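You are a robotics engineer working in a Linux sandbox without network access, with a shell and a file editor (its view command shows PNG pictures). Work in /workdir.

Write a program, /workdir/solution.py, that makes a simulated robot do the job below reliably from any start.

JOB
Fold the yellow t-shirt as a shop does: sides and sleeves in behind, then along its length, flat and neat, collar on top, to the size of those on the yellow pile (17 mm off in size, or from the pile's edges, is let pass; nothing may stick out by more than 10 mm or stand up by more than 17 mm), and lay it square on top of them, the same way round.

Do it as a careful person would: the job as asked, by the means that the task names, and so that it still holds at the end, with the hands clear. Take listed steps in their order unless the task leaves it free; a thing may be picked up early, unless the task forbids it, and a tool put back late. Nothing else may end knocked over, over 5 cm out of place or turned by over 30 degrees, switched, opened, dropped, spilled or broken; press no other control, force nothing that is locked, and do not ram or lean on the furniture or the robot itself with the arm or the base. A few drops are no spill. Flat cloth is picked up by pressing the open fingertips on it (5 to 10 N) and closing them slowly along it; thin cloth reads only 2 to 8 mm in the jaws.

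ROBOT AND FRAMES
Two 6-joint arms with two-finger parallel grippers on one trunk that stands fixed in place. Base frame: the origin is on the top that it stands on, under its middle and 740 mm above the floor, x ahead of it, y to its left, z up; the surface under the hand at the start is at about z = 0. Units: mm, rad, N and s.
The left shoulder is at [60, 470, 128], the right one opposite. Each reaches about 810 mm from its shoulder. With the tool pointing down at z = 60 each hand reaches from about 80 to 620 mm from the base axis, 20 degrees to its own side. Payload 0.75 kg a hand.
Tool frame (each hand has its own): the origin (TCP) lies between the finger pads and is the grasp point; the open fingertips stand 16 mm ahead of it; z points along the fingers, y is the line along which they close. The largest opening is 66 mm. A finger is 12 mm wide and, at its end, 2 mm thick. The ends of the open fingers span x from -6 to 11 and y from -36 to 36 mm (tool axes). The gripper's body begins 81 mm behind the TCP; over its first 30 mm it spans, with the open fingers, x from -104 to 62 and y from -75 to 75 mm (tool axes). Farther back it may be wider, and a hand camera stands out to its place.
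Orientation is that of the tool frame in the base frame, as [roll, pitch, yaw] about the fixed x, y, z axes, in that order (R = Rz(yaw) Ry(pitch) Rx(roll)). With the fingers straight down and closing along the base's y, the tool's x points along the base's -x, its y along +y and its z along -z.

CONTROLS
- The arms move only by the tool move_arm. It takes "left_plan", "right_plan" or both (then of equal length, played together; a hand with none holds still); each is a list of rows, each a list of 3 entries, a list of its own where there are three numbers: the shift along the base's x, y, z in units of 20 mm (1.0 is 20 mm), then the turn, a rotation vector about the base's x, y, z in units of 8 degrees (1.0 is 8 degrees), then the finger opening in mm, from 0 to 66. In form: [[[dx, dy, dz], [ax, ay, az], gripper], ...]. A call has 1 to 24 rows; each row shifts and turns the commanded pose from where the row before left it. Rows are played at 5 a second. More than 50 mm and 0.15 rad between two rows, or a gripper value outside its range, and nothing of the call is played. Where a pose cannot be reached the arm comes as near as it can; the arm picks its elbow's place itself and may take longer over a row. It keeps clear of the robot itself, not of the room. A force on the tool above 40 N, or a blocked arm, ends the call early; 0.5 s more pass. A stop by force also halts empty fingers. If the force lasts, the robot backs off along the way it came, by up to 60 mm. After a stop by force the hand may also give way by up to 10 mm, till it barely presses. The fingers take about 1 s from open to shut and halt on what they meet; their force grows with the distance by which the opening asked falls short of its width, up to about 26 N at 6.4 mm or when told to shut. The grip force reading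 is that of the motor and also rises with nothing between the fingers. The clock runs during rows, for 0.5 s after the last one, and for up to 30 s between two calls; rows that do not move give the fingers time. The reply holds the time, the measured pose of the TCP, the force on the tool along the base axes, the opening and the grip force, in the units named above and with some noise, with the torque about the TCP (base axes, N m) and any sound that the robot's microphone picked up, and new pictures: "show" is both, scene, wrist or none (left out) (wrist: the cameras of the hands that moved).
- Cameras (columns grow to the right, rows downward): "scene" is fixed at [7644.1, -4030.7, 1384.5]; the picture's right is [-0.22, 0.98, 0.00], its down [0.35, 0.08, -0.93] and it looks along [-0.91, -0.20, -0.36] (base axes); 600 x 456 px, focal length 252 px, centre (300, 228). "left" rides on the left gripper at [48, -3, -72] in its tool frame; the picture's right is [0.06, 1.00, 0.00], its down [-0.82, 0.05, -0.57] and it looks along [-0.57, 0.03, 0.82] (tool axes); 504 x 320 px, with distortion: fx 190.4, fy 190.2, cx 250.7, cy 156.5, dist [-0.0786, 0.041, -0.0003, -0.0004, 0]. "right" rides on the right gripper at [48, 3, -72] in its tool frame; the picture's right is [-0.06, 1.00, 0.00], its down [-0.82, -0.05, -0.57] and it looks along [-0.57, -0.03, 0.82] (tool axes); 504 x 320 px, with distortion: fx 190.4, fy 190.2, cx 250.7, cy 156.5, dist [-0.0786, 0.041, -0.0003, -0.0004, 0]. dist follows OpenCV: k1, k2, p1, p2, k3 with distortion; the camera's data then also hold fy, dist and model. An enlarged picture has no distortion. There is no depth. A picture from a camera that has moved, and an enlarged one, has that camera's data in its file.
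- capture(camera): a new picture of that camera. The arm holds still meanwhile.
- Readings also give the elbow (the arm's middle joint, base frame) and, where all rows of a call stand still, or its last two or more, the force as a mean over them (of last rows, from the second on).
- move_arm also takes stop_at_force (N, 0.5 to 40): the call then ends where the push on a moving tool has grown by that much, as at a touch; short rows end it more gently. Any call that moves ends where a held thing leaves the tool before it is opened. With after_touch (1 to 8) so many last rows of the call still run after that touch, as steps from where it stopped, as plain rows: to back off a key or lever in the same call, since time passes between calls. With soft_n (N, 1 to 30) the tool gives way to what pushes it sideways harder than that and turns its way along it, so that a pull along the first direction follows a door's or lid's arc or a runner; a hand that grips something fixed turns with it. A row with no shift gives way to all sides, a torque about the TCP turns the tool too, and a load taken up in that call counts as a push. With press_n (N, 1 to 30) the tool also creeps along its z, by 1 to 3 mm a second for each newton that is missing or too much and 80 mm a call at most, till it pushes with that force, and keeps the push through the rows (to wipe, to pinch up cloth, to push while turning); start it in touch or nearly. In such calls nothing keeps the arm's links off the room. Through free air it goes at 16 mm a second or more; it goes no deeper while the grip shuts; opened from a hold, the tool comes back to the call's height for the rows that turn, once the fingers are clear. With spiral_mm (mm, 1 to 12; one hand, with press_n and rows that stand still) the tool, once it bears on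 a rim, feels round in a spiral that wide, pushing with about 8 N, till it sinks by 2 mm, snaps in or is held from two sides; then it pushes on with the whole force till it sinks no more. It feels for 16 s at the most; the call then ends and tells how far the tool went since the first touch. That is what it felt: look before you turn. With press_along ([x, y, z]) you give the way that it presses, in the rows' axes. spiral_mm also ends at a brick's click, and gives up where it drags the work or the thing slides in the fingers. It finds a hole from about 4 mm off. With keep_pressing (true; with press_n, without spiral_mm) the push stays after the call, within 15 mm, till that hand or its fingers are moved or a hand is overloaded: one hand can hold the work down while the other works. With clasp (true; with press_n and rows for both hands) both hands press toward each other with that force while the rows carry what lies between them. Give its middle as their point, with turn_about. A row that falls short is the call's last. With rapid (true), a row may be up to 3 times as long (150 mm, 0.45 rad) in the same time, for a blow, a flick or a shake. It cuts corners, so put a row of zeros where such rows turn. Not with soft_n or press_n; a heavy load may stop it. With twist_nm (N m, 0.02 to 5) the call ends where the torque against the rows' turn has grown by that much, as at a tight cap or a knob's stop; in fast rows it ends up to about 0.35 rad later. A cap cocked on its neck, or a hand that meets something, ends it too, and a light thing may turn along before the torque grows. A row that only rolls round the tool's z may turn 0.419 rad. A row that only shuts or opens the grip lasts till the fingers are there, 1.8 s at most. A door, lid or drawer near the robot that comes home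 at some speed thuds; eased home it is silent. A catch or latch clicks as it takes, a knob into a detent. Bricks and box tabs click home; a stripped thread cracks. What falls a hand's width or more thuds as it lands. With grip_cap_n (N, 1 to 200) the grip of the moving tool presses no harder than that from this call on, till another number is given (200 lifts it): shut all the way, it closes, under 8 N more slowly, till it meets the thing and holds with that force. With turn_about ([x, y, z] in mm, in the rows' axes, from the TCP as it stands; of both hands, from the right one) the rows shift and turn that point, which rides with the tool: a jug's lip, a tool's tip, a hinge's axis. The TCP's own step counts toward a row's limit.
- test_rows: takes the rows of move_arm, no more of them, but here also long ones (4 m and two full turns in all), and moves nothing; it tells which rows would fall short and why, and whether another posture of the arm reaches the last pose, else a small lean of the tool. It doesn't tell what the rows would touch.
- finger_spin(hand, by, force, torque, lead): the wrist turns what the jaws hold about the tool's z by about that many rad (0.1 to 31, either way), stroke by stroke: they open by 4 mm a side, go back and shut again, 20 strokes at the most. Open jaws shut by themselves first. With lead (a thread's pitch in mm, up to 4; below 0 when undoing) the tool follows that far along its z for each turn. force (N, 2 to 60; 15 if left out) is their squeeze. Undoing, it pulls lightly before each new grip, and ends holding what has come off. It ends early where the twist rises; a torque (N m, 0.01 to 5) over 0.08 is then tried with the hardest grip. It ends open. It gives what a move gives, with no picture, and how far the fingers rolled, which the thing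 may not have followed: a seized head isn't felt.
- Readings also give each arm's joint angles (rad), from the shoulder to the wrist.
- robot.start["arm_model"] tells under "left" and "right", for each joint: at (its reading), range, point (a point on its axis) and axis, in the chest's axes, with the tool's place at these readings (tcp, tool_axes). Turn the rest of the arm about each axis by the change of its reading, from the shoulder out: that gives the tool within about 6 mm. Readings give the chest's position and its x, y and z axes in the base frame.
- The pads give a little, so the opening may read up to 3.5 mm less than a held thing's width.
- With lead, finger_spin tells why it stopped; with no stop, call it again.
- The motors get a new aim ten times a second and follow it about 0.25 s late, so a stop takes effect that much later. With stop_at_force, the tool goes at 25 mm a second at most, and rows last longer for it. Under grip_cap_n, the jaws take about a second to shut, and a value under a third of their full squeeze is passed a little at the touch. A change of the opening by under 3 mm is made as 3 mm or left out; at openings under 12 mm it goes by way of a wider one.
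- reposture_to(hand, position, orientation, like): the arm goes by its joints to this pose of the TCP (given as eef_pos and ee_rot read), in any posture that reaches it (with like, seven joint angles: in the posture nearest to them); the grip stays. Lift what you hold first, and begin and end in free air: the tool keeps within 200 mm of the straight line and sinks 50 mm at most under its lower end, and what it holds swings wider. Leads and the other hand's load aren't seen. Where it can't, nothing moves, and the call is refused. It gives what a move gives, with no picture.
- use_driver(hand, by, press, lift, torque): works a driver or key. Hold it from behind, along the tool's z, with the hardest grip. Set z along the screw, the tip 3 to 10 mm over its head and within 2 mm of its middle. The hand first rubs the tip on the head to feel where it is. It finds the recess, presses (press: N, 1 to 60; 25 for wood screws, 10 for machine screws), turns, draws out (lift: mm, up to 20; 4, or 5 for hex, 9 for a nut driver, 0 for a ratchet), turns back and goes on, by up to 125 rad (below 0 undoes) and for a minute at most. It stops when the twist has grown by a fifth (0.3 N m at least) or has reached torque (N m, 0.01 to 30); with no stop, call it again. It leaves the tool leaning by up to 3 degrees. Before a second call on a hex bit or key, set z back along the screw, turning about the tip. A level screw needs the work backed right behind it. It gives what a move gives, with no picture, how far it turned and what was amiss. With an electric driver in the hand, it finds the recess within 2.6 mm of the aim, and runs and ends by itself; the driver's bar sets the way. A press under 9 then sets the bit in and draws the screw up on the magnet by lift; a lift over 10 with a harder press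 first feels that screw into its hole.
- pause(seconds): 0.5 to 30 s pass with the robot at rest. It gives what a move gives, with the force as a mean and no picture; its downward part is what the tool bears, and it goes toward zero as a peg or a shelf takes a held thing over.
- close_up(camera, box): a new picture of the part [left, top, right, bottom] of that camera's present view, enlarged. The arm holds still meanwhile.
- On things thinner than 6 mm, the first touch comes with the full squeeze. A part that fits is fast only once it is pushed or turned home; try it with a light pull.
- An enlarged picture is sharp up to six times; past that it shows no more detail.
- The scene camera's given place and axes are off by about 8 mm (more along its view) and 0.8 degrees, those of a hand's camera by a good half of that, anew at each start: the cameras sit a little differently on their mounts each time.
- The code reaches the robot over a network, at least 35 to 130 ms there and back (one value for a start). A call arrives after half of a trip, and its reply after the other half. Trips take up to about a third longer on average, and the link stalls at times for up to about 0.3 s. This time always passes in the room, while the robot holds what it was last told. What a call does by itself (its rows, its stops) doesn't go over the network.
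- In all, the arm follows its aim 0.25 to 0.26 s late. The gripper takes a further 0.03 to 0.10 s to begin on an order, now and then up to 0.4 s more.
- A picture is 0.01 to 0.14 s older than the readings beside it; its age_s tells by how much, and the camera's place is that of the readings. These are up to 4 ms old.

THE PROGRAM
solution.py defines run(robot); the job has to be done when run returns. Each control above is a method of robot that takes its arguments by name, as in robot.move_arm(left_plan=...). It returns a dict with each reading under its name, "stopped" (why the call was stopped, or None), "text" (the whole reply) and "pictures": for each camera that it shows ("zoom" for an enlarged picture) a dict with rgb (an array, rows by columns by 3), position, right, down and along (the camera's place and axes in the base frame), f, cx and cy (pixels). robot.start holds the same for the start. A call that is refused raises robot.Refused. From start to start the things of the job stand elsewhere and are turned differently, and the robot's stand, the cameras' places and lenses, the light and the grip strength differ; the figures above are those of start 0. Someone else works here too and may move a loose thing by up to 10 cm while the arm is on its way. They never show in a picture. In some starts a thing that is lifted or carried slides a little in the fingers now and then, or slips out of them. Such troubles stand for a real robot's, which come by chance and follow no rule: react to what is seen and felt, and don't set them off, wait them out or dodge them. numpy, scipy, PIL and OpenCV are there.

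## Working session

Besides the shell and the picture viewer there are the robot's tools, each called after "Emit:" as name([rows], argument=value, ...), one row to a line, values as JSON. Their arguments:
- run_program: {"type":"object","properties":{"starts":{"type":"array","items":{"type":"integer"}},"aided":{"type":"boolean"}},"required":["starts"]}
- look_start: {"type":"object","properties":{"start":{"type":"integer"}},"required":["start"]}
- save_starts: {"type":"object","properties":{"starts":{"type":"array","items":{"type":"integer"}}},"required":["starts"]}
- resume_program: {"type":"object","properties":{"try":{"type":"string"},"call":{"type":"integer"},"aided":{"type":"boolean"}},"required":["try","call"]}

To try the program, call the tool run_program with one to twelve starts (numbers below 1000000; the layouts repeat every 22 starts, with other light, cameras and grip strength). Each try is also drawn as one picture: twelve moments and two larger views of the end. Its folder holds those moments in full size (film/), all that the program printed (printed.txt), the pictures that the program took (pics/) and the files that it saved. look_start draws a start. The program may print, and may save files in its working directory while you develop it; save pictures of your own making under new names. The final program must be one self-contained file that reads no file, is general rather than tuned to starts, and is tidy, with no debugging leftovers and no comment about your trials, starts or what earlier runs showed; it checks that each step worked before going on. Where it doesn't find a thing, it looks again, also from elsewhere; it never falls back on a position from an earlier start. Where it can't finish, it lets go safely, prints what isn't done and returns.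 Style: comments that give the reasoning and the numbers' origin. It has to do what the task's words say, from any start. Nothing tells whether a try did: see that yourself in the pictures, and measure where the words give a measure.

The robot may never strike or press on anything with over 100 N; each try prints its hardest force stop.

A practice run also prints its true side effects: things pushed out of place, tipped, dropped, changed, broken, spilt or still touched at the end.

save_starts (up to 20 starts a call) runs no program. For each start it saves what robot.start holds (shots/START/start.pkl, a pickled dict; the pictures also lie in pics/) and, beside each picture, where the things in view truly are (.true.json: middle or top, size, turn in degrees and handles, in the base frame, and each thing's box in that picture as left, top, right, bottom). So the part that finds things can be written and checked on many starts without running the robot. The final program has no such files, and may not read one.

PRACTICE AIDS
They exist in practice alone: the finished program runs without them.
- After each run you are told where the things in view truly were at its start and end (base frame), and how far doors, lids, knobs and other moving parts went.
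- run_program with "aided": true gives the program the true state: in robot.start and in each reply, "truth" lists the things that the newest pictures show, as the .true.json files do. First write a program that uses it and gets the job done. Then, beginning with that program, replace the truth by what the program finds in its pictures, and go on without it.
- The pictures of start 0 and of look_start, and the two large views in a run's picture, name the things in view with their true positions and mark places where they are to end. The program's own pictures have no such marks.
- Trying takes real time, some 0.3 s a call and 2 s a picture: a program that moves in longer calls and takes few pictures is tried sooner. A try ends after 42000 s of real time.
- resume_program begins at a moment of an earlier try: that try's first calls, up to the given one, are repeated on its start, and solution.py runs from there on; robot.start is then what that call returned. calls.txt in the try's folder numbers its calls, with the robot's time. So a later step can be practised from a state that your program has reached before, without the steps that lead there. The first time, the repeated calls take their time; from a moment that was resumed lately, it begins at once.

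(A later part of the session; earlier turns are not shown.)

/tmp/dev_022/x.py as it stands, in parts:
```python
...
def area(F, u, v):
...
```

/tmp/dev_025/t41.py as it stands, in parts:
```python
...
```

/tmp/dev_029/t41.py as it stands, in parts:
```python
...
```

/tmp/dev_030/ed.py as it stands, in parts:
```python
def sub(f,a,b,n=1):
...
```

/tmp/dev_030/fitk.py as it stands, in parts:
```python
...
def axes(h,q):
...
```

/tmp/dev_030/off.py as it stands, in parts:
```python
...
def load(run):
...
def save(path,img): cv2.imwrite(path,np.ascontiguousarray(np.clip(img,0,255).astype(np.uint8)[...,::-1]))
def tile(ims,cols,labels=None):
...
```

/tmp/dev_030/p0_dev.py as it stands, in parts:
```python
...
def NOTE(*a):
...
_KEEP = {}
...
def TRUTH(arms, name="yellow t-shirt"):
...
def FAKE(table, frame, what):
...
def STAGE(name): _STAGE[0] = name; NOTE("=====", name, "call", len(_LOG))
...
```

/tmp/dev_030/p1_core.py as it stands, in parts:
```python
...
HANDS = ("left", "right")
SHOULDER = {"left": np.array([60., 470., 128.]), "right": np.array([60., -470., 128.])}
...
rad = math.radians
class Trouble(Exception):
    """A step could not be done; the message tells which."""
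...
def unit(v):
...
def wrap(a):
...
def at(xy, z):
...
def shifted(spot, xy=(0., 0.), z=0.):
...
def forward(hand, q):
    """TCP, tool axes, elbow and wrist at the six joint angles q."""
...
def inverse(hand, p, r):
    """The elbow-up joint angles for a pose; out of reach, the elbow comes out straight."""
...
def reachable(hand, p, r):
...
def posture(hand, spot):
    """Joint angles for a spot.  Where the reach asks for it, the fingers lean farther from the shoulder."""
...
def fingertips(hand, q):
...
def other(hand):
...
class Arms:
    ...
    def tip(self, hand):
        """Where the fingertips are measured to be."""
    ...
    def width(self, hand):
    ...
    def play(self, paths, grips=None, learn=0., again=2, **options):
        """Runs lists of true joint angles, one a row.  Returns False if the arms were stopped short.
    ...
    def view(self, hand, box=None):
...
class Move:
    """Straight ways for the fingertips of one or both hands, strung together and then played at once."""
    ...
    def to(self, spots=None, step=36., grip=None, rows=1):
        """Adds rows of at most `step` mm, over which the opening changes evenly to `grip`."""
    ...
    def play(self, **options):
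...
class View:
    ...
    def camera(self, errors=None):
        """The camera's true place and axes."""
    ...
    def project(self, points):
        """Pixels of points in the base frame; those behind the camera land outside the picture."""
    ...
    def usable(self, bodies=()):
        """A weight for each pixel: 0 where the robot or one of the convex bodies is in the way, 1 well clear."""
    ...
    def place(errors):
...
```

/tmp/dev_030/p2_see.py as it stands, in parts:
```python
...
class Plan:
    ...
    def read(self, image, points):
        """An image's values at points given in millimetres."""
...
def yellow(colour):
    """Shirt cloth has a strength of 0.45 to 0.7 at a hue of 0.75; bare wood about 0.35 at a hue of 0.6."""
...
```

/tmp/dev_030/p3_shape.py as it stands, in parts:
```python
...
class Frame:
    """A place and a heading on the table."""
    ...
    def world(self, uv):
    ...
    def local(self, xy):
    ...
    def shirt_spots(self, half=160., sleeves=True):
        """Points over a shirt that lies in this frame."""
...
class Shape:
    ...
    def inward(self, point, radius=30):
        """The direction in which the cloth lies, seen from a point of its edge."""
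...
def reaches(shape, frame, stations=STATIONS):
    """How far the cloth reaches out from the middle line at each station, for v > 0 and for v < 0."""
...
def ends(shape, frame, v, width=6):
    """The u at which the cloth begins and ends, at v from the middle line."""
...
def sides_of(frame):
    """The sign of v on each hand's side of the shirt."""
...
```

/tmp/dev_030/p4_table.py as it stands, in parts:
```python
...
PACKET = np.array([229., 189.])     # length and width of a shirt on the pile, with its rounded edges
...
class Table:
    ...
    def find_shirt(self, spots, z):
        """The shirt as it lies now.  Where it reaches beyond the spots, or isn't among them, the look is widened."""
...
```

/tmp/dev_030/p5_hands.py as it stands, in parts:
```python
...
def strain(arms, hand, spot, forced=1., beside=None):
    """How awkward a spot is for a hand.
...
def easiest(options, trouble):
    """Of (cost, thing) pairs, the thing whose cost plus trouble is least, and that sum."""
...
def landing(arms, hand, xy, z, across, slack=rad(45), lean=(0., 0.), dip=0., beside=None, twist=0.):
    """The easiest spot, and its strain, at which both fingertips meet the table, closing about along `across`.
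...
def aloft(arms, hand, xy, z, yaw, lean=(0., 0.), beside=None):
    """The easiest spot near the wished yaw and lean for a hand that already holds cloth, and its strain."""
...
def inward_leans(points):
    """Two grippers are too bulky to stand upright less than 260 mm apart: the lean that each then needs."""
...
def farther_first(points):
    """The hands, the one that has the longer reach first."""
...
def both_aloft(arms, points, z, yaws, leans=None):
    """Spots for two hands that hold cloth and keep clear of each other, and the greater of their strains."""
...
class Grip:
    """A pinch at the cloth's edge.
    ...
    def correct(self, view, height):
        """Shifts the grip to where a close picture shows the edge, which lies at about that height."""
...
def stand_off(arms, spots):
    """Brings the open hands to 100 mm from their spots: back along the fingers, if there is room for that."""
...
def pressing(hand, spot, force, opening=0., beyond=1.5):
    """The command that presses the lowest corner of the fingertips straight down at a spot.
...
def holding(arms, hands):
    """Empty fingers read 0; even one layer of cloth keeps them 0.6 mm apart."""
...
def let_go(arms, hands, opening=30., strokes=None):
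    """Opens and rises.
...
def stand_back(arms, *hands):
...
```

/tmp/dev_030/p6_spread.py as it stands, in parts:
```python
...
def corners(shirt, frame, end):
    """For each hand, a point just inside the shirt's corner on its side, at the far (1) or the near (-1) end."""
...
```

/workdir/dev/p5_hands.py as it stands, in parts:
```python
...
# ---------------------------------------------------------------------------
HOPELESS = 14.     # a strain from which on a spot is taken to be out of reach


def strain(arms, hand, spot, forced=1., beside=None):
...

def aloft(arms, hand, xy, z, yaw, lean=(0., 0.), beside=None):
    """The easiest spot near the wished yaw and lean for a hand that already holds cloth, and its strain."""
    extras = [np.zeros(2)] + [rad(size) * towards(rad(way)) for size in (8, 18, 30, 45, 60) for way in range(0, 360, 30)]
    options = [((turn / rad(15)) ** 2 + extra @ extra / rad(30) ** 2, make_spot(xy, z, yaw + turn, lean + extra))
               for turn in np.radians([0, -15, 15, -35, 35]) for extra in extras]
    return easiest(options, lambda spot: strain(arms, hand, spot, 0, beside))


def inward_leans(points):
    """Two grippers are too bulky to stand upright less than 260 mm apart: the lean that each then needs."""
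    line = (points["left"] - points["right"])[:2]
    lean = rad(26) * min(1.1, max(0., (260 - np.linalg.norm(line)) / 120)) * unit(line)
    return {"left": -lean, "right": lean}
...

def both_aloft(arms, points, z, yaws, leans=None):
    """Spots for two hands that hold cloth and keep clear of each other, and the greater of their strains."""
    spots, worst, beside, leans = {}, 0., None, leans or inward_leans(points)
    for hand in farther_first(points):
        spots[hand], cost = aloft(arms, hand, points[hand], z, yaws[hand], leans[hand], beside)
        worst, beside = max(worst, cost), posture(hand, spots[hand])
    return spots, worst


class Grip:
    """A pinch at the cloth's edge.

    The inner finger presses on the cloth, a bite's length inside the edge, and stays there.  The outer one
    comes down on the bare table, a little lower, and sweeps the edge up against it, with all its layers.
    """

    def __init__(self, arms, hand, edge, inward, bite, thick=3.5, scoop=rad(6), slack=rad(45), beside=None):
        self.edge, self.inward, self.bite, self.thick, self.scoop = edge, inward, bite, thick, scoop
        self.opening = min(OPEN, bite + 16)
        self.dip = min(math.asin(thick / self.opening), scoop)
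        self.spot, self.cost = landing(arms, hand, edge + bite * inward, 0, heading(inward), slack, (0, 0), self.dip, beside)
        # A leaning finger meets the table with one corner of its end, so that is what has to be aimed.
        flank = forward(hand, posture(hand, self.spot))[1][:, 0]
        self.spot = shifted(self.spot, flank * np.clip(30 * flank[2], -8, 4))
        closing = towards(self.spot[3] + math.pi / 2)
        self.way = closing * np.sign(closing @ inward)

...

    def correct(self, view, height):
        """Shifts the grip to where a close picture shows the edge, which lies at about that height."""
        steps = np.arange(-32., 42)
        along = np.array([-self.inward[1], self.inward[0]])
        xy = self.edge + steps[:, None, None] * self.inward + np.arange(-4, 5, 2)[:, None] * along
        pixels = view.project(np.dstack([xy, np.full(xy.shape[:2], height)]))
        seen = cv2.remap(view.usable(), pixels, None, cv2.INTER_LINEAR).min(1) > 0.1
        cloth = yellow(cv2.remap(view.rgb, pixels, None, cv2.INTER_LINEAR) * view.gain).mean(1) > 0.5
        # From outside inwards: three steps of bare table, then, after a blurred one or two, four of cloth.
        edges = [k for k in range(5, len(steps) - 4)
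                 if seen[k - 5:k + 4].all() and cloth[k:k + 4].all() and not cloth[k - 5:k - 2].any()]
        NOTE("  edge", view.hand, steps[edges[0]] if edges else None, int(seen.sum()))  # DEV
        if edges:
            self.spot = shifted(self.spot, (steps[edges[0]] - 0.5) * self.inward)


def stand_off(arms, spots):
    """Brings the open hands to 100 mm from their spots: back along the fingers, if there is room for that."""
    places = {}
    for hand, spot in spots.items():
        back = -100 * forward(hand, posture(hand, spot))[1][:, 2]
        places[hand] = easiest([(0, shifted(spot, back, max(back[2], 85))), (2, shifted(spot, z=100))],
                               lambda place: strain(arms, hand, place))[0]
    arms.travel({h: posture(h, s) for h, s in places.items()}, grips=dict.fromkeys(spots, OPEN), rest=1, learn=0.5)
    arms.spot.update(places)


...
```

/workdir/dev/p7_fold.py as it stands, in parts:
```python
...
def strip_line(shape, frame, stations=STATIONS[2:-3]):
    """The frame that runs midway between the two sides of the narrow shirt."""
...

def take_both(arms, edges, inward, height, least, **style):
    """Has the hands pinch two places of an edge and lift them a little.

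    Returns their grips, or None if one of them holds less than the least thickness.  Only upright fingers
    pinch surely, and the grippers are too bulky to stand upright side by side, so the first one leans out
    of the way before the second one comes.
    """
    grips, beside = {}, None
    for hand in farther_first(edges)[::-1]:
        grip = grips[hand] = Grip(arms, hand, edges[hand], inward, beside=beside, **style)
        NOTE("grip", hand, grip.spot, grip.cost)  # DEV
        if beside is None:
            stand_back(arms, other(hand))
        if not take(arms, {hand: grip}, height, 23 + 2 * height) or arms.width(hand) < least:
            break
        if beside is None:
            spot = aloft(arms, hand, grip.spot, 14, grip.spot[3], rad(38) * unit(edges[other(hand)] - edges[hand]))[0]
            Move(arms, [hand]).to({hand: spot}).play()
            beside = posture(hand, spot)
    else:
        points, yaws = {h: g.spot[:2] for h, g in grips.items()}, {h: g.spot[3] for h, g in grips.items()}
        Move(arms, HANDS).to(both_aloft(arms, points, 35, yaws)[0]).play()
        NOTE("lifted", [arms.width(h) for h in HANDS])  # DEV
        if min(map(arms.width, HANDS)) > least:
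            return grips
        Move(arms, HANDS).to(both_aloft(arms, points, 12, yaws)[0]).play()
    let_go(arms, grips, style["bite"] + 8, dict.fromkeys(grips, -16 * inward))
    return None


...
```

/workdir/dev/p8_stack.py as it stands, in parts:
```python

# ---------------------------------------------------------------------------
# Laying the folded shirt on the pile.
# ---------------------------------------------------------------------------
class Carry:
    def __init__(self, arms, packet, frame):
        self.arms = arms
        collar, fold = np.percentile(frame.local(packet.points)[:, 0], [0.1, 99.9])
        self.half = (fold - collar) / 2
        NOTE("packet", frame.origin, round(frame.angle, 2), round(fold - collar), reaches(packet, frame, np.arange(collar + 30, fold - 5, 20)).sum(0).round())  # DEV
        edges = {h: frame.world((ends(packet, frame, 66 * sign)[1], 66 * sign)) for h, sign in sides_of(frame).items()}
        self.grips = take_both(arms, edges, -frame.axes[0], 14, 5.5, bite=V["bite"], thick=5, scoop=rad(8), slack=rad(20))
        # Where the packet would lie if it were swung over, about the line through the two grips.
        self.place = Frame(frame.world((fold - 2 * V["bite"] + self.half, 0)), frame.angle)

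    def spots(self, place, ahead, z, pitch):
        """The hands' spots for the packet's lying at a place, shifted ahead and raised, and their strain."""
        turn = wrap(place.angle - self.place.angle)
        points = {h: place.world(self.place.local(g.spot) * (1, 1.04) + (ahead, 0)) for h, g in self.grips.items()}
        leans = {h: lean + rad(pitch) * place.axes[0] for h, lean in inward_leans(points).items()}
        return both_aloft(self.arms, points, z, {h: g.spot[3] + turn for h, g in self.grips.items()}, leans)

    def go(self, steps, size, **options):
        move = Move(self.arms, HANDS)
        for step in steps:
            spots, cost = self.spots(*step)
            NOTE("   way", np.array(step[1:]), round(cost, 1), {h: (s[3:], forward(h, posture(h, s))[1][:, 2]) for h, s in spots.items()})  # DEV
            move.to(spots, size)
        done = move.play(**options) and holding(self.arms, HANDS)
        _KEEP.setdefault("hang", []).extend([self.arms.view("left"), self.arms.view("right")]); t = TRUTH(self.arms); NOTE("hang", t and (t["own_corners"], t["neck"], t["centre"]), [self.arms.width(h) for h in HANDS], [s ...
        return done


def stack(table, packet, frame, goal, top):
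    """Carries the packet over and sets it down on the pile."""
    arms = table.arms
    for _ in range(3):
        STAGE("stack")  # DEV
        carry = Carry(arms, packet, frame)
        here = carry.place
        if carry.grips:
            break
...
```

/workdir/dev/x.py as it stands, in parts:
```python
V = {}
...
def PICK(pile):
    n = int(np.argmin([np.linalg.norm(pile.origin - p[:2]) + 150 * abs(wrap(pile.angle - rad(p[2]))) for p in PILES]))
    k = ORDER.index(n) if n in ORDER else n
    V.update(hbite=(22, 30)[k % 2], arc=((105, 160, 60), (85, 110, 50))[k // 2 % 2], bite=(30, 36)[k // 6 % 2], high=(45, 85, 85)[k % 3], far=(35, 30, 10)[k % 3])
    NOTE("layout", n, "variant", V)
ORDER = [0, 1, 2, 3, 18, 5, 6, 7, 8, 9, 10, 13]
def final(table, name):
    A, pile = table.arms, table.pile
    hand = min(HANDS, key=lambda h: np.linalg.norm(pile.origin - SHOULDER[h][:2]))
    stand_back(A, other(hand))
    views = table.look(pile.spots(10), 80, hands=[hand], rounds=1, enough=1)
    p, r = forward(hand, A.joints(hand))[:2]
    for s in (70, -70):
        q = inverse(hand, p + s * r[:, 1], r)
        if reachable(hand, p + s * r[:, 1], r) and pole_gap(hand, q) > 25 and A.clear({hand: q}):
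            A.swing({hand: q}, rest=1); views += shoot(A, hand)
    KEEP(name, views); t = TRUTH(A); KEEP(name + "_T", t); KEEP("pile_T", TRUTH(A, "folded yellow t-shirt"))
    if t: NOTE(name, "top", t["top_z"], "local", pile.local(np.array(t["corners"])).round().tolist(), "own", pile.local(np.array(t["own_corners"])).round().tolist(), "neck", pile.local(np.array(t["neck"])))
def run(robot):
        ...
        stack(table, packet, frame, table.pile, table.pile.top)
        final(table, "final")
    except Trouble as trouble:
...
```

View /tmp/a.png

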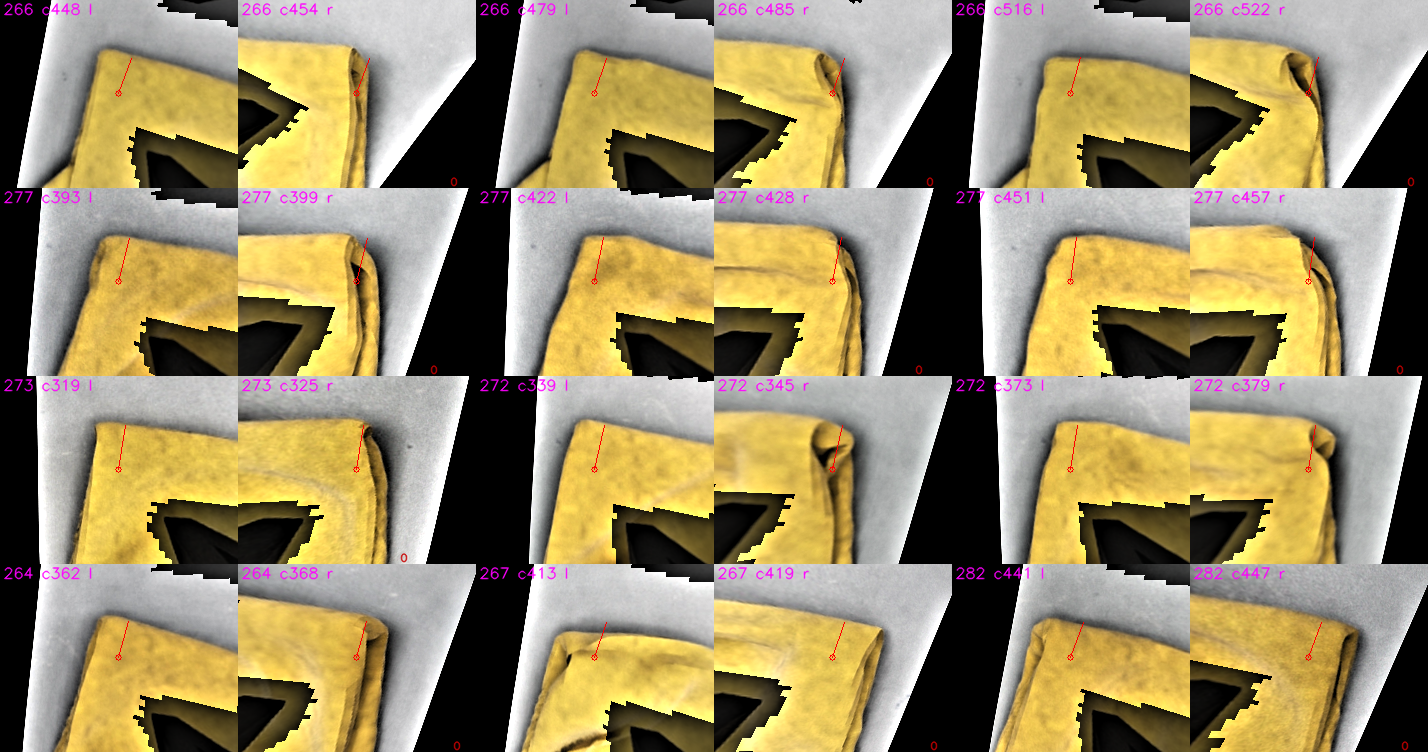

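```bash
cd /workdir/dev; sed -n '/call 122/,$p' ../runs/031_start274/log.txt | cut -c1-330 | head -22; python3 t41.py 031 264,265,282,269,270,271,272,273 6 -h
```

```text
===== hang heap=False end=1 call 122
#123 t=102.2 wall=668 rapid |l n=9 [420.2 264.7  99.2] e=[-2.  2.  1.] w=66.0 Fz=1.1 |r n=9 [393.    2.5  98.8] e=[-1. -3.  3.] w=66.0 Fz=6.8
#124 t=103.8 wall=670  |l n=5 [414.8 246.8  36.2] e=[-3.  1.  1.] w=27.6 Fz=4.9 |r n=5 [397.6  20.9  36.1] e=[-2. -2.  1.] w=27.9 Fz=-1.8
#127 t=111.2 wall=765  |l n=10 [417.6 243.7   6. ] e=[ 2. -4.  9.] w=4.2 Fz=20.0 |r n=10 [397.5  23.3   3.5] e=[-1.  3.  9.] w=3.9 Fz=3.4
pinched {'right': ([397.5, 23.3, 3.5], 3.9, 3.1), 'left': ([417.6, 243.7, 6.0], 4.2, 0.4)}
#128 t=112.2 wall=781  |l n=2 [417.5 247.   42.9] e=[ 2. -1. -2.] w=3.3 Fz=-8.4 |r n=2 [399.4  18.7  44.5] e=[ 1. -1. -1.] w=3.6 Fz=-7.3
#129 t=115.2 wall=817 rapid |l n=12 [284.4 273.1 433.7] e=[ 3. -5. -1.] w=3.3 Fz=13.7 |r n=12 [205.8  36.4 430.3] e=[ 2.  5. -5.] w=3.6 Fz=18.3
#130 t=116.0 wall=824  |l n=1 [283.7 281.8 433.7] e=[ 0. -2. -1.] w=3.0 Fz=7.4 |r n=1 [200.3  28.4 431.9] e=[-1.  3. -3.] w=3.6 Fz=14.6
#131 t=116.8 wall=833  |l n=1 [283.8 286.2 436.6] e=[-1. -4.  2.] w=3.0 Fz=-15.6 |r n=1 [201.3  20.6 436.1] e=[2. 2. 1.] w=3.6 Fz=-15.2
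#132 t=117.7 wall=841  |l n=1 [286.1 291.8 437.2] e=[-1. -4.  2.] w=2.4 Fz=-14.9 |r n=1 [197.3  11.1 442.8] e=[-1. -2.  8.] w=3.6 Fz=-17.5
#133 t=119.0 wall=855  |l n=1 [291.2 305.1 436.5] e=[2. 2. 1.] w=0.0 Fz=2.9 |r n=1 [194.7   5.4 438.2] e=[-1. -1.  3.] w=3.6 Fz=-4.7 STOPPED stopped in row 1 (left hand): the held thing left the tool; the comman
stretch [5.03 6.56 3.32 0.  ] [314.87 314.87]
rest [403.   0.] 310.86516404219594
#134 t=124.3 wall=918 rapid |l n=24 [458.7 250.5 101.7] e=[-103.   32.   90.] w=0.0 Fz=-0.5 |r n=24 [367.  -53.5 106.1] e=[-100.   26.   94.] w=3.6 Fz=5.6
#135 t=125.7 wall=939  |l n=4 [557.6 219.7   9.6] e=[-4.  3. -2.] w=0.0 Fz=-1.3 |r n=4 [463.9 -87.2  16.2] e=[-4. -8.  4.] w=3.6 Fz=-0.1
#138 t=127.9 wall=967 rapid |l n=8 [583.  204.6 109.4] e=[-2. -0. -6.] w=38.4 Fz=4.7 |r n=8 [490.9 -97.4 113.5] e=[-0. -6. -2.] w=38.4 Fz=-7.1
#139 t=130.5 wall=992 rapid |l n=9 [223.6 387.9 388.7] e=[ 2. -1. -0.] w=38.4 Fz=8.7 |r n=9 [ 196.6 -351.7  394. ] e=[ 0. -1.  6.] w=38.4 Fz=10.0
#140 t=133.2 wall=1029 rapid |l n=10 [249.4 224.1 413.2] e=[ 1. -2. -0.] w=66.0 Fz=-15.5 |r n=10 [ 282.3 -112.7  391.1] e=[-1.  0.  5.] w=66.0 Fz=-18.4
#146 t=134.8 wall=1043 rapid |l n=3 [293.2 331.9 318.1] e=[ 1. -1. -1.] w=66.0 Fz=10.5 |r n=3 [114.6 -54.4 390.1] e=[-4. -1.  4.] w=66.0 Fz=-13.9
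#150 t=137.0 wall=1046 rapid |l n=7 [394.7 123.2 305.2] e=[-0. -1. -2.] w=66.0 Fz=-10.0
#153 t=139.1 wall=1050 rapid |l n=5 [309.  297.8 386. ] e=[ 1. -2. -1.] w=66.0 Fz=9.9 |r n=5 [118.6 -56.4 392.5] e=[ 0. -3.  6.] w=66.0 Fz=1.4
#158 t=141.3 wall=1055 rapid |l n=7 [138.7 350.7 312.6] e=[-1. -1.  1.] w=66.0 Fz=6.3 |r n=7 [  40.2 -291.   393.8] e=[-3. -1.  8.] w=66.0 Fz=10.7
```

View /tmp/a.png

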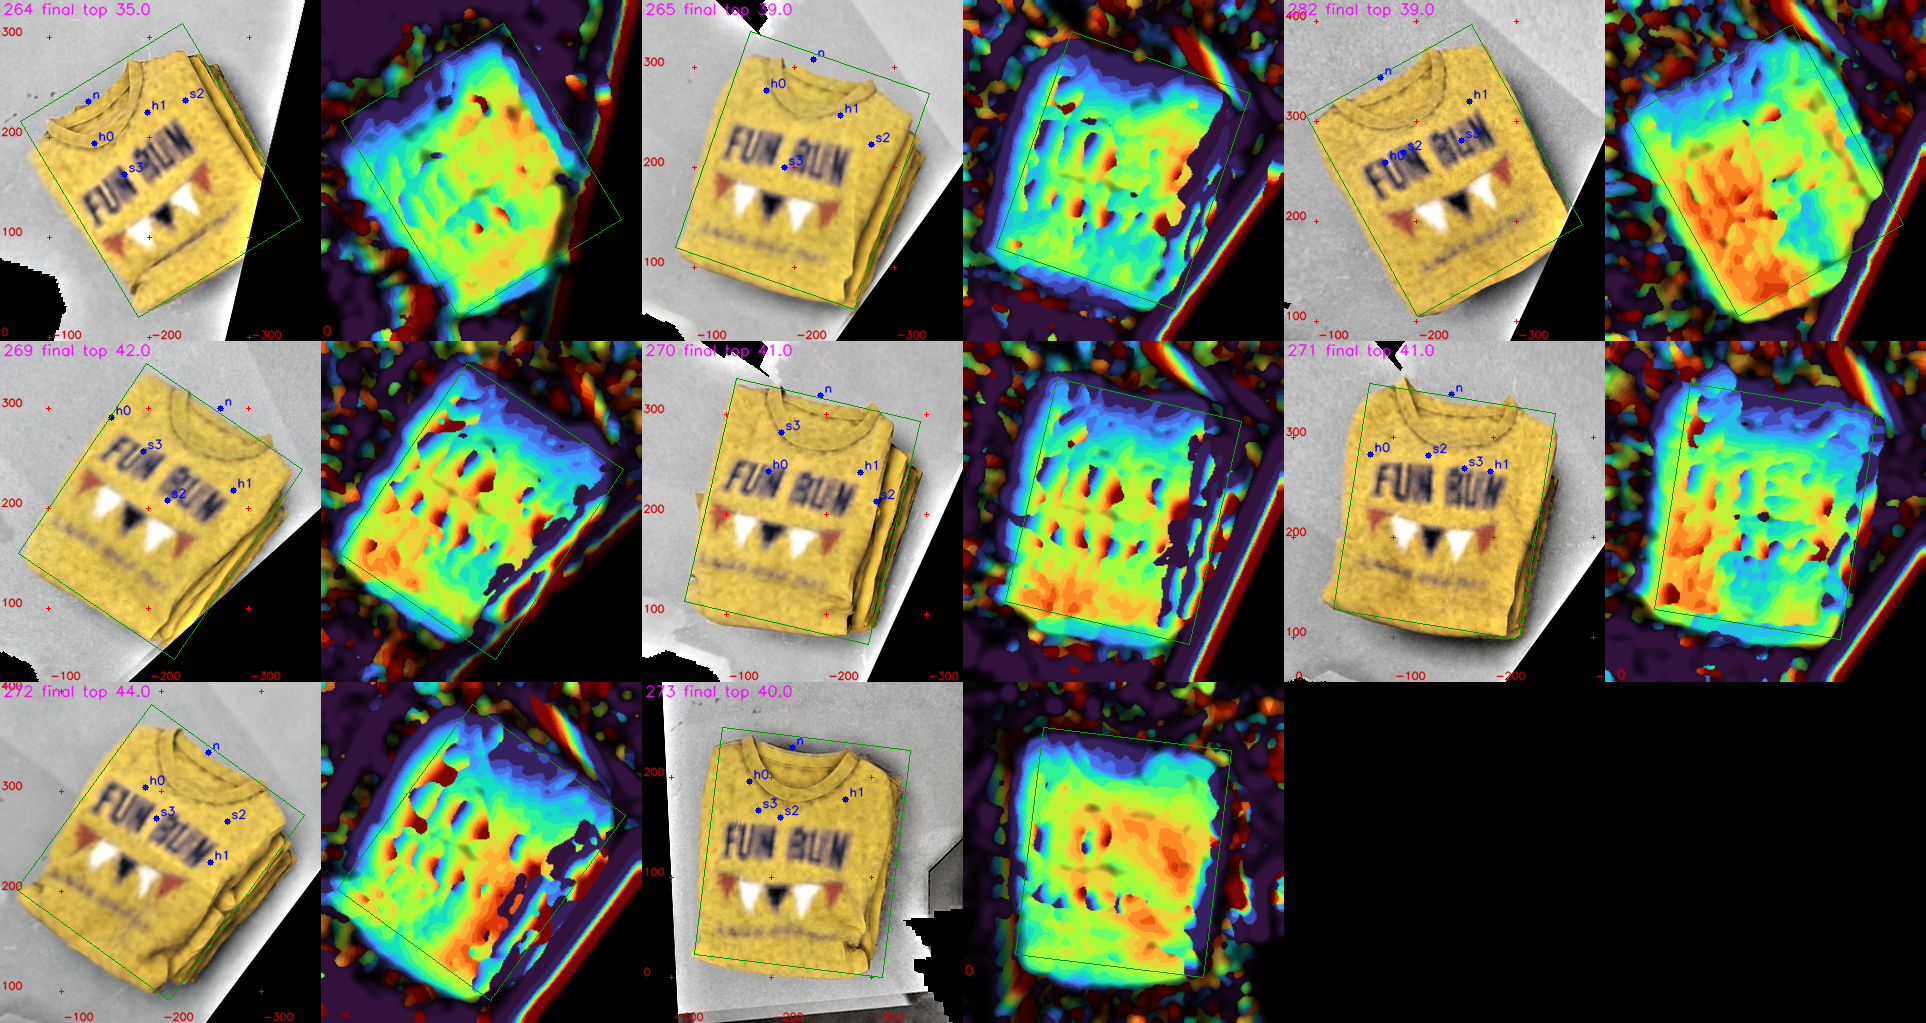

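```bash
cd /workdir/dev; ls ../runs/031_start274/pics | grep png | tr '\n' ' ' | cut -c900-1800; cat > /tmp/q.py <<'EOF'
import sys; sys.path.insert(0,'/workdir/dev')
from off import *
L,K=load('031_start274')
ims=[v.rgb for w,c,v in K['peek'] if c>122]
n=[i+1 for i,(c,a,r) in enumerate(L) if c in('capture','close_up')]
print(n[-60:])
fs=sorted(glob.glob('/workdir/runs/031_start274/pics/*.png')); print(len(fs),len(n))
fs=fs[-len(n):]
for c,f in zip(n,fs):
    if 141<=c<=149: ims.append(cv2.imread(f)[...,::-1])
save('/tmp/a.png',tile([cv2.resize(i,None,fx=.7,fy=.7) for i in ims[:12]],4))
EOF
python3 /tmp/q.py
```

```text
_zoom.png 127_left.png 128_zoom.png 129_right.png 130_zoom.png 131_zoom.png 132_zoom.png 135_left.png 136_zoom.png 137_zoom.png 140_zoom.png 141_zoom.png 154_zoom.png 155_zoom.png 160_left.png 161_zoom.png 162_zoom.png 163_right.png 164_zoom.png 166_left.png 167_right.png 168_zoom.png 170_left.png 171_zoom.png 173_right.png 174_zoom.png 175_left.png 176_zoom.png 179_right.png 180_zoom.png 181_zoom.png 182_left.png 183_zoom.png 185_right.png 186_zoom.png 187_left.png 188_zoom.png 189_zoom.png 191_right.png 192_zoom.png 193_left.png 194_zoom.png 197_right.png 198_zoom.png 199_left.png 200_zoom.png 202_right.png 203_zoom.png 204_left.png 206_right.png 207_zoom.png 208_left.png 211_right.png 212_zoom.png 213_left.png 214_zoom.png 216_right.png 217_zoom.png 218_left.png 219_zoom.png 
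[111, 113, 114, 115, 116, 117, 118, 120, 121, 122, 125, 126, 136, 137, 141, 142, 143, 144, 145, 147, 148, 149, 151, 152, 154, 155, 156, 157, 159, 160, 161, 162, 163, 165, 166, 167, 168, 169, 171, 172, 173, 174, 176, 177, 178, 179, 181, 182, 183, 185, 186, 187, 189, 190, 191, 192, 194, 195, 196, 197]
127 124
```

View /tmp/a.png

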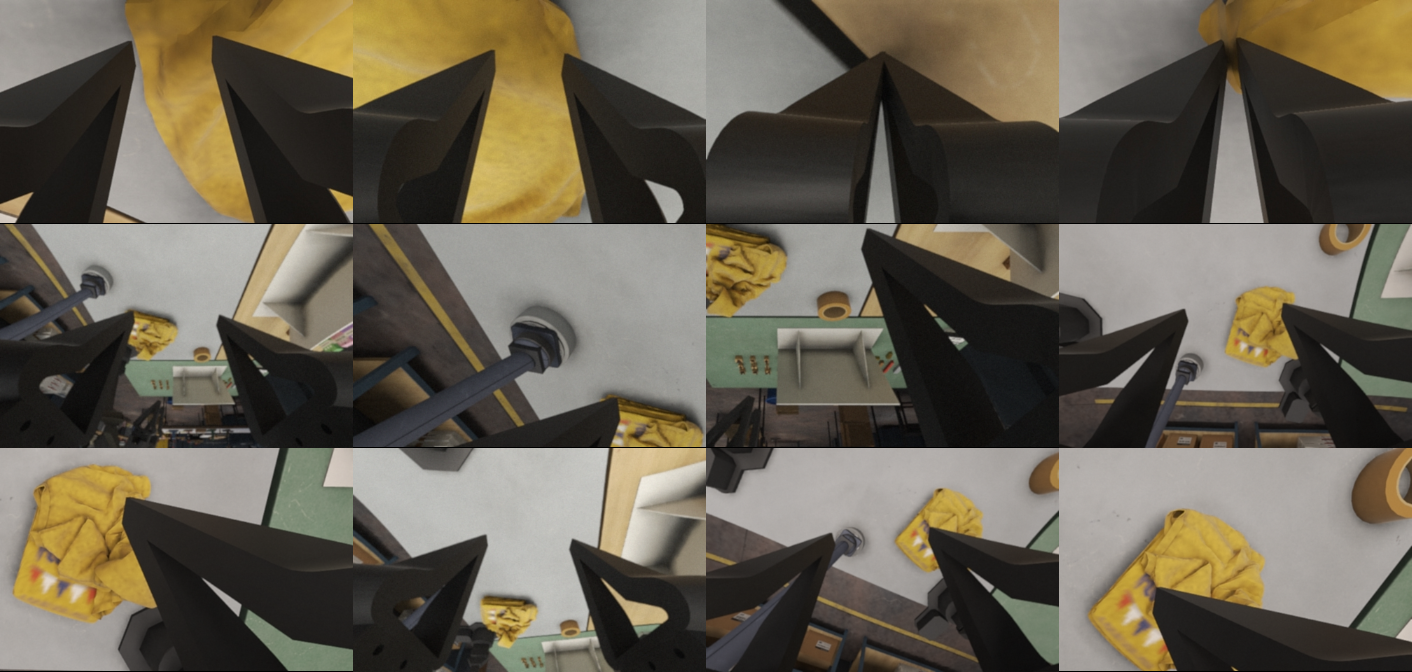

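```bash
cd /workdir/dev; grep -n -i -A32 "def pat" e11.py | head -60; python3 - <<'EOF'
from off import *
L,K=load('031_start282'); print(K['final_T'])
EOF
```

```text
{'name': 'yellow t-shirt', 'centre': [232.0, -233.0, 77.0], 'corners': [[297.0, -95.0, 74.0], [105.0, -203.0, 83.0], [191.0, -357.0, 82.0], [382.0, -267.0, 66.0]], 'top_z': 101.0, 'own_corners': [[259.0, -169.0, 78.0], [320.0, -253.0, 70.0], [269.0, -187.0, 81.0], [281.0, -245.0, 77.0]], 'lies_open': 0.31, 'neck': [344.0, -164.0, 64.0]}
```

```bash
cd /workdir/dev; grep -n -i -B1 -A12 "pat" e11.py | grep -v "patches" | head -50; grep -l -i "pat" ../runs/0*/log.txt | head; grep -h -i "pat" ../runs/0*/log.txt | cut -c1-150 | head -10
```

```text
93-            try:
95-            except IndexError: pass
96-            t = TRUTH(A); NOTE(name, "top", t["top_z"], "local", pile.local(np.array(t["corners"])).round().tolist(), "own", pile.local(np.array(t["own_corners"])).round().tolist(), "neck", pile.local(np.array(t["neck"])), "centre", pile.local(np.array(t["centre"])))
97-        final("pile")
98-        h = "right"
99-        for k, (u, w) in enumerate(((-96, -45), (-96, 45), (60, 42), (60, -42))):
100-            spot = landing(A, h, pile.world((u, w)), 72, pile.angle + math.pi / 2)[0]
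101-            if k == 0: stand_off(A, {h: spot}); m = Move(A, [h])
102-            m.to({h: shifted(spot, z=45)}).to({h: spot}, 16).to({h: pressing(h, spot, 3)}).to().to({h: shifted(spot, z=45)}, 25)
103-        m.to({h: shifted(spot, z=120)}).play()
104:        final("patted")
105-    finally:
106-        DUMP()
../runs/018_start101/log.txt
../runs/018_start123/log.txt
../runs/018_start13/log.txt
../runs/018_start145/log.txt
../runs/018_start167/log.txt
../runs/018_start189/log.txt
../runs/018_start211/log.txt
../runs/018_start233/log.txt
../runs/018_start35/log.txt
../runs/018_start57/log.txt
patted top 81.0 local [[-129.0, 109.0], [-132.0, -158.0], [180.0, -72.0], [166.0, 90.0]] own [[158.0, -1.0], [150.0, -24.0], [-133.0, -138.0], [-147.0
patted top 85.0 local [[-141.0, 161.0], [-135.0, -152.0], [172.0, -98.0], [166.0, 97.0]] own [[151.0, 55.0], [168.0, -73.0], [-120.0, -140.0], [-156.0
patted top 90.0 local [[-133.0, 116.0], [-123.0, -128.0], [180.0, -65.0], [149.0, 91.0]] own [[153.0, 13.0], [166.0, -37.0], [-125.0, -122.0], [-158.0
patted top 88.0 local [[-133.0, 91.0], [-160.0, -138.0], [175.0, -72.0], [170.0, 86.0]] own [[165.0, 22.0], [148.0, -13.0], [-131.0, -57.0], [-146.0, 
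patted top 88.0 local [[-128.0, 122.0], [-138.0, -154.0], [185.0, -58.0], [168.0, 99.0]] own [[184.0, 35.0], [153.0, -16.0], [-123.0, -141.0], [-138.0
patted top 105.0 local [[-64.0, 101.0], [-56.0, -123.0], [121.0, -77.0], [132.0, 76.0]] own [[104.0, 32.0], [91.0, -63.0], [30.0, -24.0], [-43.0, -4.0
patted top 106.0 local [[-61.0, 92.0], [-65.0, -113.0], [120.0, -66.0], [137.0, 72.0]] own [[115.0, 28.0], [77.0, -72.0], [18.0, -24.0], [-41.0, -7.0]
patted top 89.0 local [[-158.0, 81.0], [-168.0, -114.0], [161.0, -89.0], [149.0, 87.0]] own [[148.0, 27.0], [153.0, -35.0], [-159.0, -53.0], [-150.0, 
patted top 80.0 local [[-133.0, 156.0], [-165.0, -145.0], [126.0, -107.0], [146.0, 89.0]] own [[142.0, 47.0], [135.0, -24.0], [-155.0, -128.0], [-76.0
patted top 111.0 local [[-153.0, 88.0], [-66.0, -104.0], [62.0, -67.0], [74.0, 167.0]] own [[63.0, 166.0], [-33.0, 57.0], [63.0, -56.0], [-46.0, -55.0
```

```bash
cd /workdir/dev; python3 - <<'EOF'
from ed import sub
sub('p5_hands.py','''HOPELESS = 14.     # a strain from which on a spot is taken to be out of reach
''','''HOPELESS = 14.     # a strain from which on a spot is taken to be out of reach
HELD = 13.         # pinched cloth sits about this far behind the fingertips
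''')
sub('p5_hands.py','''               for turn in np.radians([0, -15, 15, -35, 35]) for extra in extras]
    return easiest(options, lambda spot: strain(arms, hand, spot, 0, beside))
''','''               for turn in np.radians([0, -15, 15, -35, 35]) for extra in extras]

    def tips(spot):
        return shifted(spot, depth * forward(hand, posture(hand, spot))[1][:, 2]) if depth else spot

    best, cost = easiest(options, lambda spot: strain(arms, hand, tips(spot), 0, beside))
    return tips(best), cost
''')
sub('p5_hands.py','''def aloft(arms, hand, xy, z, yaw, lean=(0., 0.), beside=None):
    """The easiest spot near the wished yaw and lean for a hand that already holds cloth, and its strain."""
''','''def aloft(arms, hand, xy, z, yaw, lean=(0., 0.), beside=None, depth=0.):
    """The easiest spot near the wished yaw and lean for a hand that already holds cloth, and its strain.

    What comes to be at xy is the point that lies `depth` behind the fingertips.
    """
''')
sub('p5_hands.py','def both_aloft(arms, points, z, yaws, leans=None):','def both_aloft(arms, points, z, yaws, leans=None, depth=0.):')
sub('p5_hands.py','yaws[hand], leans[hand], beside)','yaws[hand], leans[hand], beside, depth)')
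s=open('p5_hands.py').read()
i=s.index('    def correct(self');j=s.index('def stand_off')
s=s[:i]+'''    def correct(self, view, height):
        """Shifts the grip to where a close picture shows the cloth's side and edge, whose middle is about that high."""
        shift = np.zeros(2)
        if self.inset is not None:
            side, across = self.edge + 0.8 * self.bite * self.inward - self.inset, unit(self.inset)
            ray = view.camera()[0] - at(side, height)
            # A side is blunt, so from aslant either its top or its foot seems to stand out.
            shift = across * (edge_offset(view, side, across, height) + 0.6 * height * abs(ray[:2] @ across) / ray[2])
        self.spot = shifted(self.spot, shift + self.inward * edge_offset(view, self.edge + shift, self.inward, height))


'''+s[j:]
i=s.index('class Grip:')
s=s[:i]+'''def edge_offset(view, point, inward, height):
    """How far inwards from a point a picture shows the cloth's edge; 0 if that is hidden."""
    steps = np.arange(-32., 42)
    xy = point + steps[:, None, None] * inward + np.arange(-4, 5, 2)[:, None] * [-inward[1], inward[0]]
    pixels = view.project(np.dstack([xy, np.full(xy.shape[:2], height)]))
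    seen = cv2.remap(view.usable(), pixels, None, cv2.INTER_LINEAR).min(1) > 0.1
    cloth = yellow(cv2.remap(view.rgb, pixels, None, cv2.INTER_LINEAR) * view.gain).mean(1) > 0.5
    # From outside inwards: three steps of bare table, then, after a blurred one or two, four of cloth.
    edges = [k for k in range(5, len(steps) - 4)
             if seen[k - 5:k + 4].all() and cloth[k:k + 4].all() and not cloth[k - 5:k - 2].any()]
    NOTE("  edge", view.hand, steps[edges[0]] if edges else None, int(seen.sum()))  # DEV
    return steps[edges[0]] - 0.5 if edges else 0.


'''+s[i:]
s=s.replace('''slack=rad(45), beside=None):
        self.edge, self.inward, self.bite, self.thick, self.scoop = edge, inward, bite, thick, scoop
''','''slack=rad(45), beside=None, inset=None):
        self.edge, self.inward, self.bite, self.thick, self.scoop = edge, inward, bite, thick, scoop
        self.inset = inset      # near a corner: the way from the cloth's side to the grip
''')
open('p5_hands.py','w').write(s)

s=open('p7_fold.py').read()
i=s.index('def take_both(')
s=s[:i]+'''class End:
    """The far end of the narrow shirt or of the packet, to be held near its two corners.

    `held` is each grip's (u, v) in the frame in which the cloth lies.
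    """

    def __init__(self, arms, shape, frame, bite):
        self.arms, self.frame, self.bite, self.grips = arms, frame, bite, {}
        last = ends(shape, frame, 0, 60)[1]
        room = reaches(shape, frame, np.array([last - bite]))[:, 0]
        self.inset = np.clip(room.mean() - 66, 20, 28)
        places = {h: sign * (room[int(sign < 0)] - self.inset) for h, sign in sides_of(frame).items()}
        self.held = {h: np.array([ends(shape, frame, v)[1] - bite, v]) for h, v in places.items()}

    def take(self, height, least, thick):
        """Pinches both corners and lifts them a little.  Where a hand holds less than the least thickness, both let go.

        Only upright fingers pinch surely, and the grippers are too bulky to stand upright side by side,
        so the first one leans out of the way before the second one comes.
        """
        arms, ahead, beside = self.arms, self.frame.axes[0], None
        points = {h: self.frame.world(uv) for h, uv in self.held.items()}
        for hand in farther_first(points)[::-1]:
            across = -sides_of(self.frame)[hand] * self.frame.axes[1]
            grip = self.grips[hand] = Grip(arms, hand, points[hand] + self.bite * ahead, -ahead, self.bite, thick,
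                                           rad(8), rad(20), beside, self.inset * across)
            NOTE("grip", hand, grip.spot, grip.cost)  # DEV
            if beside is None:
                stand_back(arms, other(hand))
            if not take(arms, {hand: grip}, height, 23 + 2 * height) or arms.width(hand) < least:
                break
            if beside is None:
                spot = aloft(arms, hand, grip.spot[:2] + V["slack"] * across, 11, grip.spot[3], rad(40) * across, depth=HELD)[0]
                Move(arms, [hand]).to({hand: spot}).play()
                beside = posture(hand, spot)
        else:
            Move(arms, HANDS).to(self.spots(points, 35)[0]).play()
            NOTE("lifted", [arms.width(h) for h in HANDS])  # DEV
            if min(map(arms.width, HANDS)) > least:
                return True
            Move(arms, HANDS).to(self.spots(points, 12)[0]).play()
        let_go(arms, self.grips, self.bite + 8, dict.fromkeys(self.grips, 16 * ahead))
        return False

    def spots(self, points, z, lean=(0., 0.), turn=0.):
        """The spots that have the held cloth over these points, and their strain."""
        spots, cost = both_aloft(self.arms, points, z, {h: g.spot[3] + turn for h, g in self.grips.items()},
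                                 {h: inward + lean for h, inward in inward_leans(points).items()}, HELD)
        NOTE("   way", round(z), round(cost, 1), {h: forward(h, posture(h, s))[1][:, 2] for h, s in spots.items()})  # DEV
        return spots, cost


def fold_length(table, shirt, frame):
    """Folds the narrow shirt's tail up over its back and sleeves.  Returns the packet and its frame."""
    arms, ahead = table.arms, frame.axes[0]
    for _ in range(4):
        STAGE("length")  # DEV
        hem = End(arms, shirt, frame, V["hbite"])
        if hem.take(6, 2.6, 4.5):
            break
        shirt = table.find_shirt(frame.shirt_spots(110, False), 7)
    else:
        raise Trouble("the hem could not be pinched")
    collar = frame.local(shirt.outline)[:, 0].min()
    line, middle = collar + PACKET[0] - 3, sum(hem.held.values())[1] / 2

    def way(share, z):
        points = {h: frame.world((u + share * 2 * (line - u), v - share * middle)) for h, (u, v) in hem.held.items()}
        return hem.spots(points, z, share * rad(12) * ahead)[0]

    Move(arms, HANDS).to(way(0.25, 105), 40).to(way(0.52, 160), 40).to(way(0.88, 60), 40).play(learn=1)
    Move(arms, HANDS).to(way(1, 24), 30).play()
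    NOTE("held at end", [arms.width(h) for h in HANDS], hem.held, collar)  # DEV
    let_go(arms, HANDS, V["hbite"] + 10, dict.fromkeys(HANDS, -20 * ahead))
    FAKE(table, frame, "packet")  # DEV
    packet = table.find_shirt(frame.area((collar - 10, line + 10), (-110, 110)), 14)
    return packet, strip_line(packet, frame, collar + np.arange(50., 205, 10))
'''
open('p7_fold.py','w').write(s)
open('p8_stack.py','w').write('''

# ---------------------------------------------------------------------------
# Laying the folded shirt on the pile.
# ---------------------------------------------------------------------------
def stack(table, packet, frame, goal, top):
    """Carries the packet over and sets it down on the pile."""
    arms = table.arms
    for attempt in range(4):
        STAGE("stack")  # DEV
        collar, last = np.percentile(frame.local(packet.points)[:, 0], [0.1, 99.5])
        NOTE("packet", frame.origin, round(frame.angle, 2), round(last - collar), reaches(packet, frame, np.arange(collar + 30, last - 5, 20)).sum(0).round())  # DEV
        fold = End(arms, packet, frame, V["bite"])
        if fold.take(13, 5.6 - 0.3 * attempt, 5):
            break
        packet = table.find_shirt(frame.area((-10, 240), (-110, 110)), 14)
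        frame = strip_line(packet, frame, np.arange(50., 205, 10))
    else:
        raise Trouble("the folded shirt could not be picked up")
    middle, grip = (collar + last) / 2, sum(fold.held.values())[0] / 2
    NOTE("grips", fold.held, collar, last)  # DEV
    # Where the packet would lie if it were swung over, about the line through the two grips.
    here = Frame(frame.world((2 * grip - middle, 0)), frame.angle)
    between = Frame((here.origin + goal.origin) / 2, here.angle + wrap(goal.angle - here.angle) / 2)

    def spots(place, ahead, z, pitch):
        points = {h: place.world((middle - u + ahead, v)) for h, (u, v) in fold.held.items()}
        return fold.spots(points, z, rad(pitch) * place.axes[0], wrap(place.angle - frame.angle))

    def go(steps, size, **options):
        move = Move(arms, HANDS)
        for step in steps:
            move.to(spots(*step)[0], size)
        done = move.play(**options) and holding(arms, HANDS)
        _KEEP.setdefault("hang", []).extend([arms.view("left"), arms.view("right")]); t = TRUTH(arms); NOTE("hang", t and goal.local(np.array([t["neck"], t["centre"]])).round().tolist(), t and t["neck"][2], [arms.width(h) for h in HANDS], [np.r_[goal.local(arms.tip(h)), arms.tip(h)[2]].round().tolist() for h in HANDS])  # DEV
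        return done

    hang = grip - collar + 8
    high, low = hang + top + 20, hang + 25
    far = next((a for a in hang + np.arange(18, -30, -8) if spots(goal, a, low, 10)[1] < 6), hang - 30)
    go([(here, -0.25 * hang, 0.68 * hang, -12), (here, -0.3 * hang, high, 0), (between, 0.6 * hang, high, 0),
        (goal, far - 15, high, 10), (goal, far, low, 10)], 36, learn=0.7)
    go([(goal, 0.65 * hang, hang + 3, 15), (goal, 0.3 * hang, top + 80, 25), (goal, 20, top + 45, 20)], 26, learn=1)
    go([(goal, -6, top + 24, 15), (goal, -6, top + 16, 15)], 16)
    let_go(arms, HANDS, V["bite"] + 10, dict.fromkeys(HANDS, -20 * goal.axes[0]))
    stand_back(arms, *HANDS)


def pat(table):
    """Presses the air out of the packet on the pile."""
    arms, pile = table.arms, table.pile
    hand = min(HANDS, key=lambda h: np.linalg.norm(pile.origin - SHOULDER[h][:2]))
    places = [(20, 42), (20, -42), (-35, -42), (-35, 42), (-82, 42), (-82, -42)]
    first = landing(arms, hand, pile.origin, pile.top + 10, pile.angle + math.pi / 2, rad(20))[0]
    spots = [aloft(arms, hand, pile.world(place), first[2], first[3])[0] for place in places]
    stand_off(arms, {hand: spots[0]})
    move = Move(arms, [hand])
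    for spot in spots:
        above = {hand: shifted(spot, z=45)}
        move.to(above, grip=50).to().to({hand: spot}, 16).to({hand: pressing(hand, spot, 2, 50)}).to().to(above, 25)
    move.to({hand: shifted(spots[-1], z=120)}).play()
''')
s=open('x.py').read()
i=s.index('    V.update(');j=s.index('    NOTE("layout"')
s=s[:i]+'''    V.update(hbite=(27, 32)[k % 2], bite=(30, 34)[k // 2 % 2], slack=(3, 8)[k // 4 % 2])\n'''+s[j:]
s=s.replace('''    for s in (70, -70):
        q = inverse(hand, p + s * r[:, 1], r)
        if reachable(hand, p + s * r[:, 1], r) and''','''    for s in (70 * r[:, 1], -70 * r[:, 1], 70 * r[:, 0], -50 * r[:, 0])[:4 * (name == "final")]:
        q = inverse(hand, p + s, r)
        if reachable(hand, p + s, r) and''').replace('''        final(table, "final")''','''        final(table, "laid"); STAGE("pat"); pat(table); final(table, "final")''')
s=s.replace("ORDER = [0, 1, 2, 3, 18, 5, 6, 7, 8, 9, 10, 13]","ORDER = [0, 2, 4, 9, 10, 11, 12, 13, 14, 15, 19, 21]")
open('x.py','w').write(s)
EOF
./dryall.sh 0 2 4 9 10 11 12 13 14 15 19 21 16 20
```

```text
--- 0 sim time 229 cpu 21  FAKE: 
    stack 236 TIGHT arms 43 pole 3 intrusion 31 joints 0.28
--- 2 sim time 232 cpu 23  FAKE: 
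    hang 72 TIGHT arms 150 pole 11 intrusion 59 joints 0.20
--- 4 sim time 227 cpu 23  FAKE: 
    hang 72 TIGHT arms 137 pole 14 intrusion 60 joints 0.16
    length 204 TIGHT arms 39 pole 4 intrusion 0 joints 0.12
    stack 240 TIGHT arms 41 pole 14 intrusion 49 joints 0.16
--- 9 sim time 233 cpu 21  FAKE: 
    stack 237 TIGHT arms 27 pole -0 intrusion 0 joints 0.25
--- 10 sim time 233 cpu 21  FAKE: 
--- 11 sim time 228 cpu 21  FAKE: 
--- 12 sim time 238 cpu 19  FAKE: 
--- 13 sim time 233 cpu 19  FAKE: 
    stack 226 TIGHT arms 32 pole 44 intrusion 0 joints -0.08
--- 14 sim time 238 cpu 21  FAKE:  2 pole left 268;
    stack 243 TIGHT arms 29 pole -5 intrusion 0 joints 0.16
--- 15 sim time 231 cpu 20  FAKE:  1 pole left 260;
    length 204 TIGHT arms 22 pole -0 intrusion 0 joints 0.12
    stack 235 TIGHT arms 38 pole -4 intrusion 0 joints 0.20
--- 19 sim time 236 cpu 19  FAKE:  2 pole left 258;
    stack 232 TIGHT arms 21 pole -10 intrusion 0 joints 0.16
--- 21 sim time 231 cpu 21  FAKE:  1 pole left 267;
    length 207 TIGHT arms 28 pole -5 intrusion 0 joints 0.21
    stack 242 TIGHT arms 36 pole -4 intrusion 131 joints 0.16
--- 16 sim time 230 cpu 20  FAKE: 
    length 204 TIGHT arms 47 pole 2 intrusion 0 joints 0.14
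--- 20 sim time 237 cpu 22  FAKE: 
```

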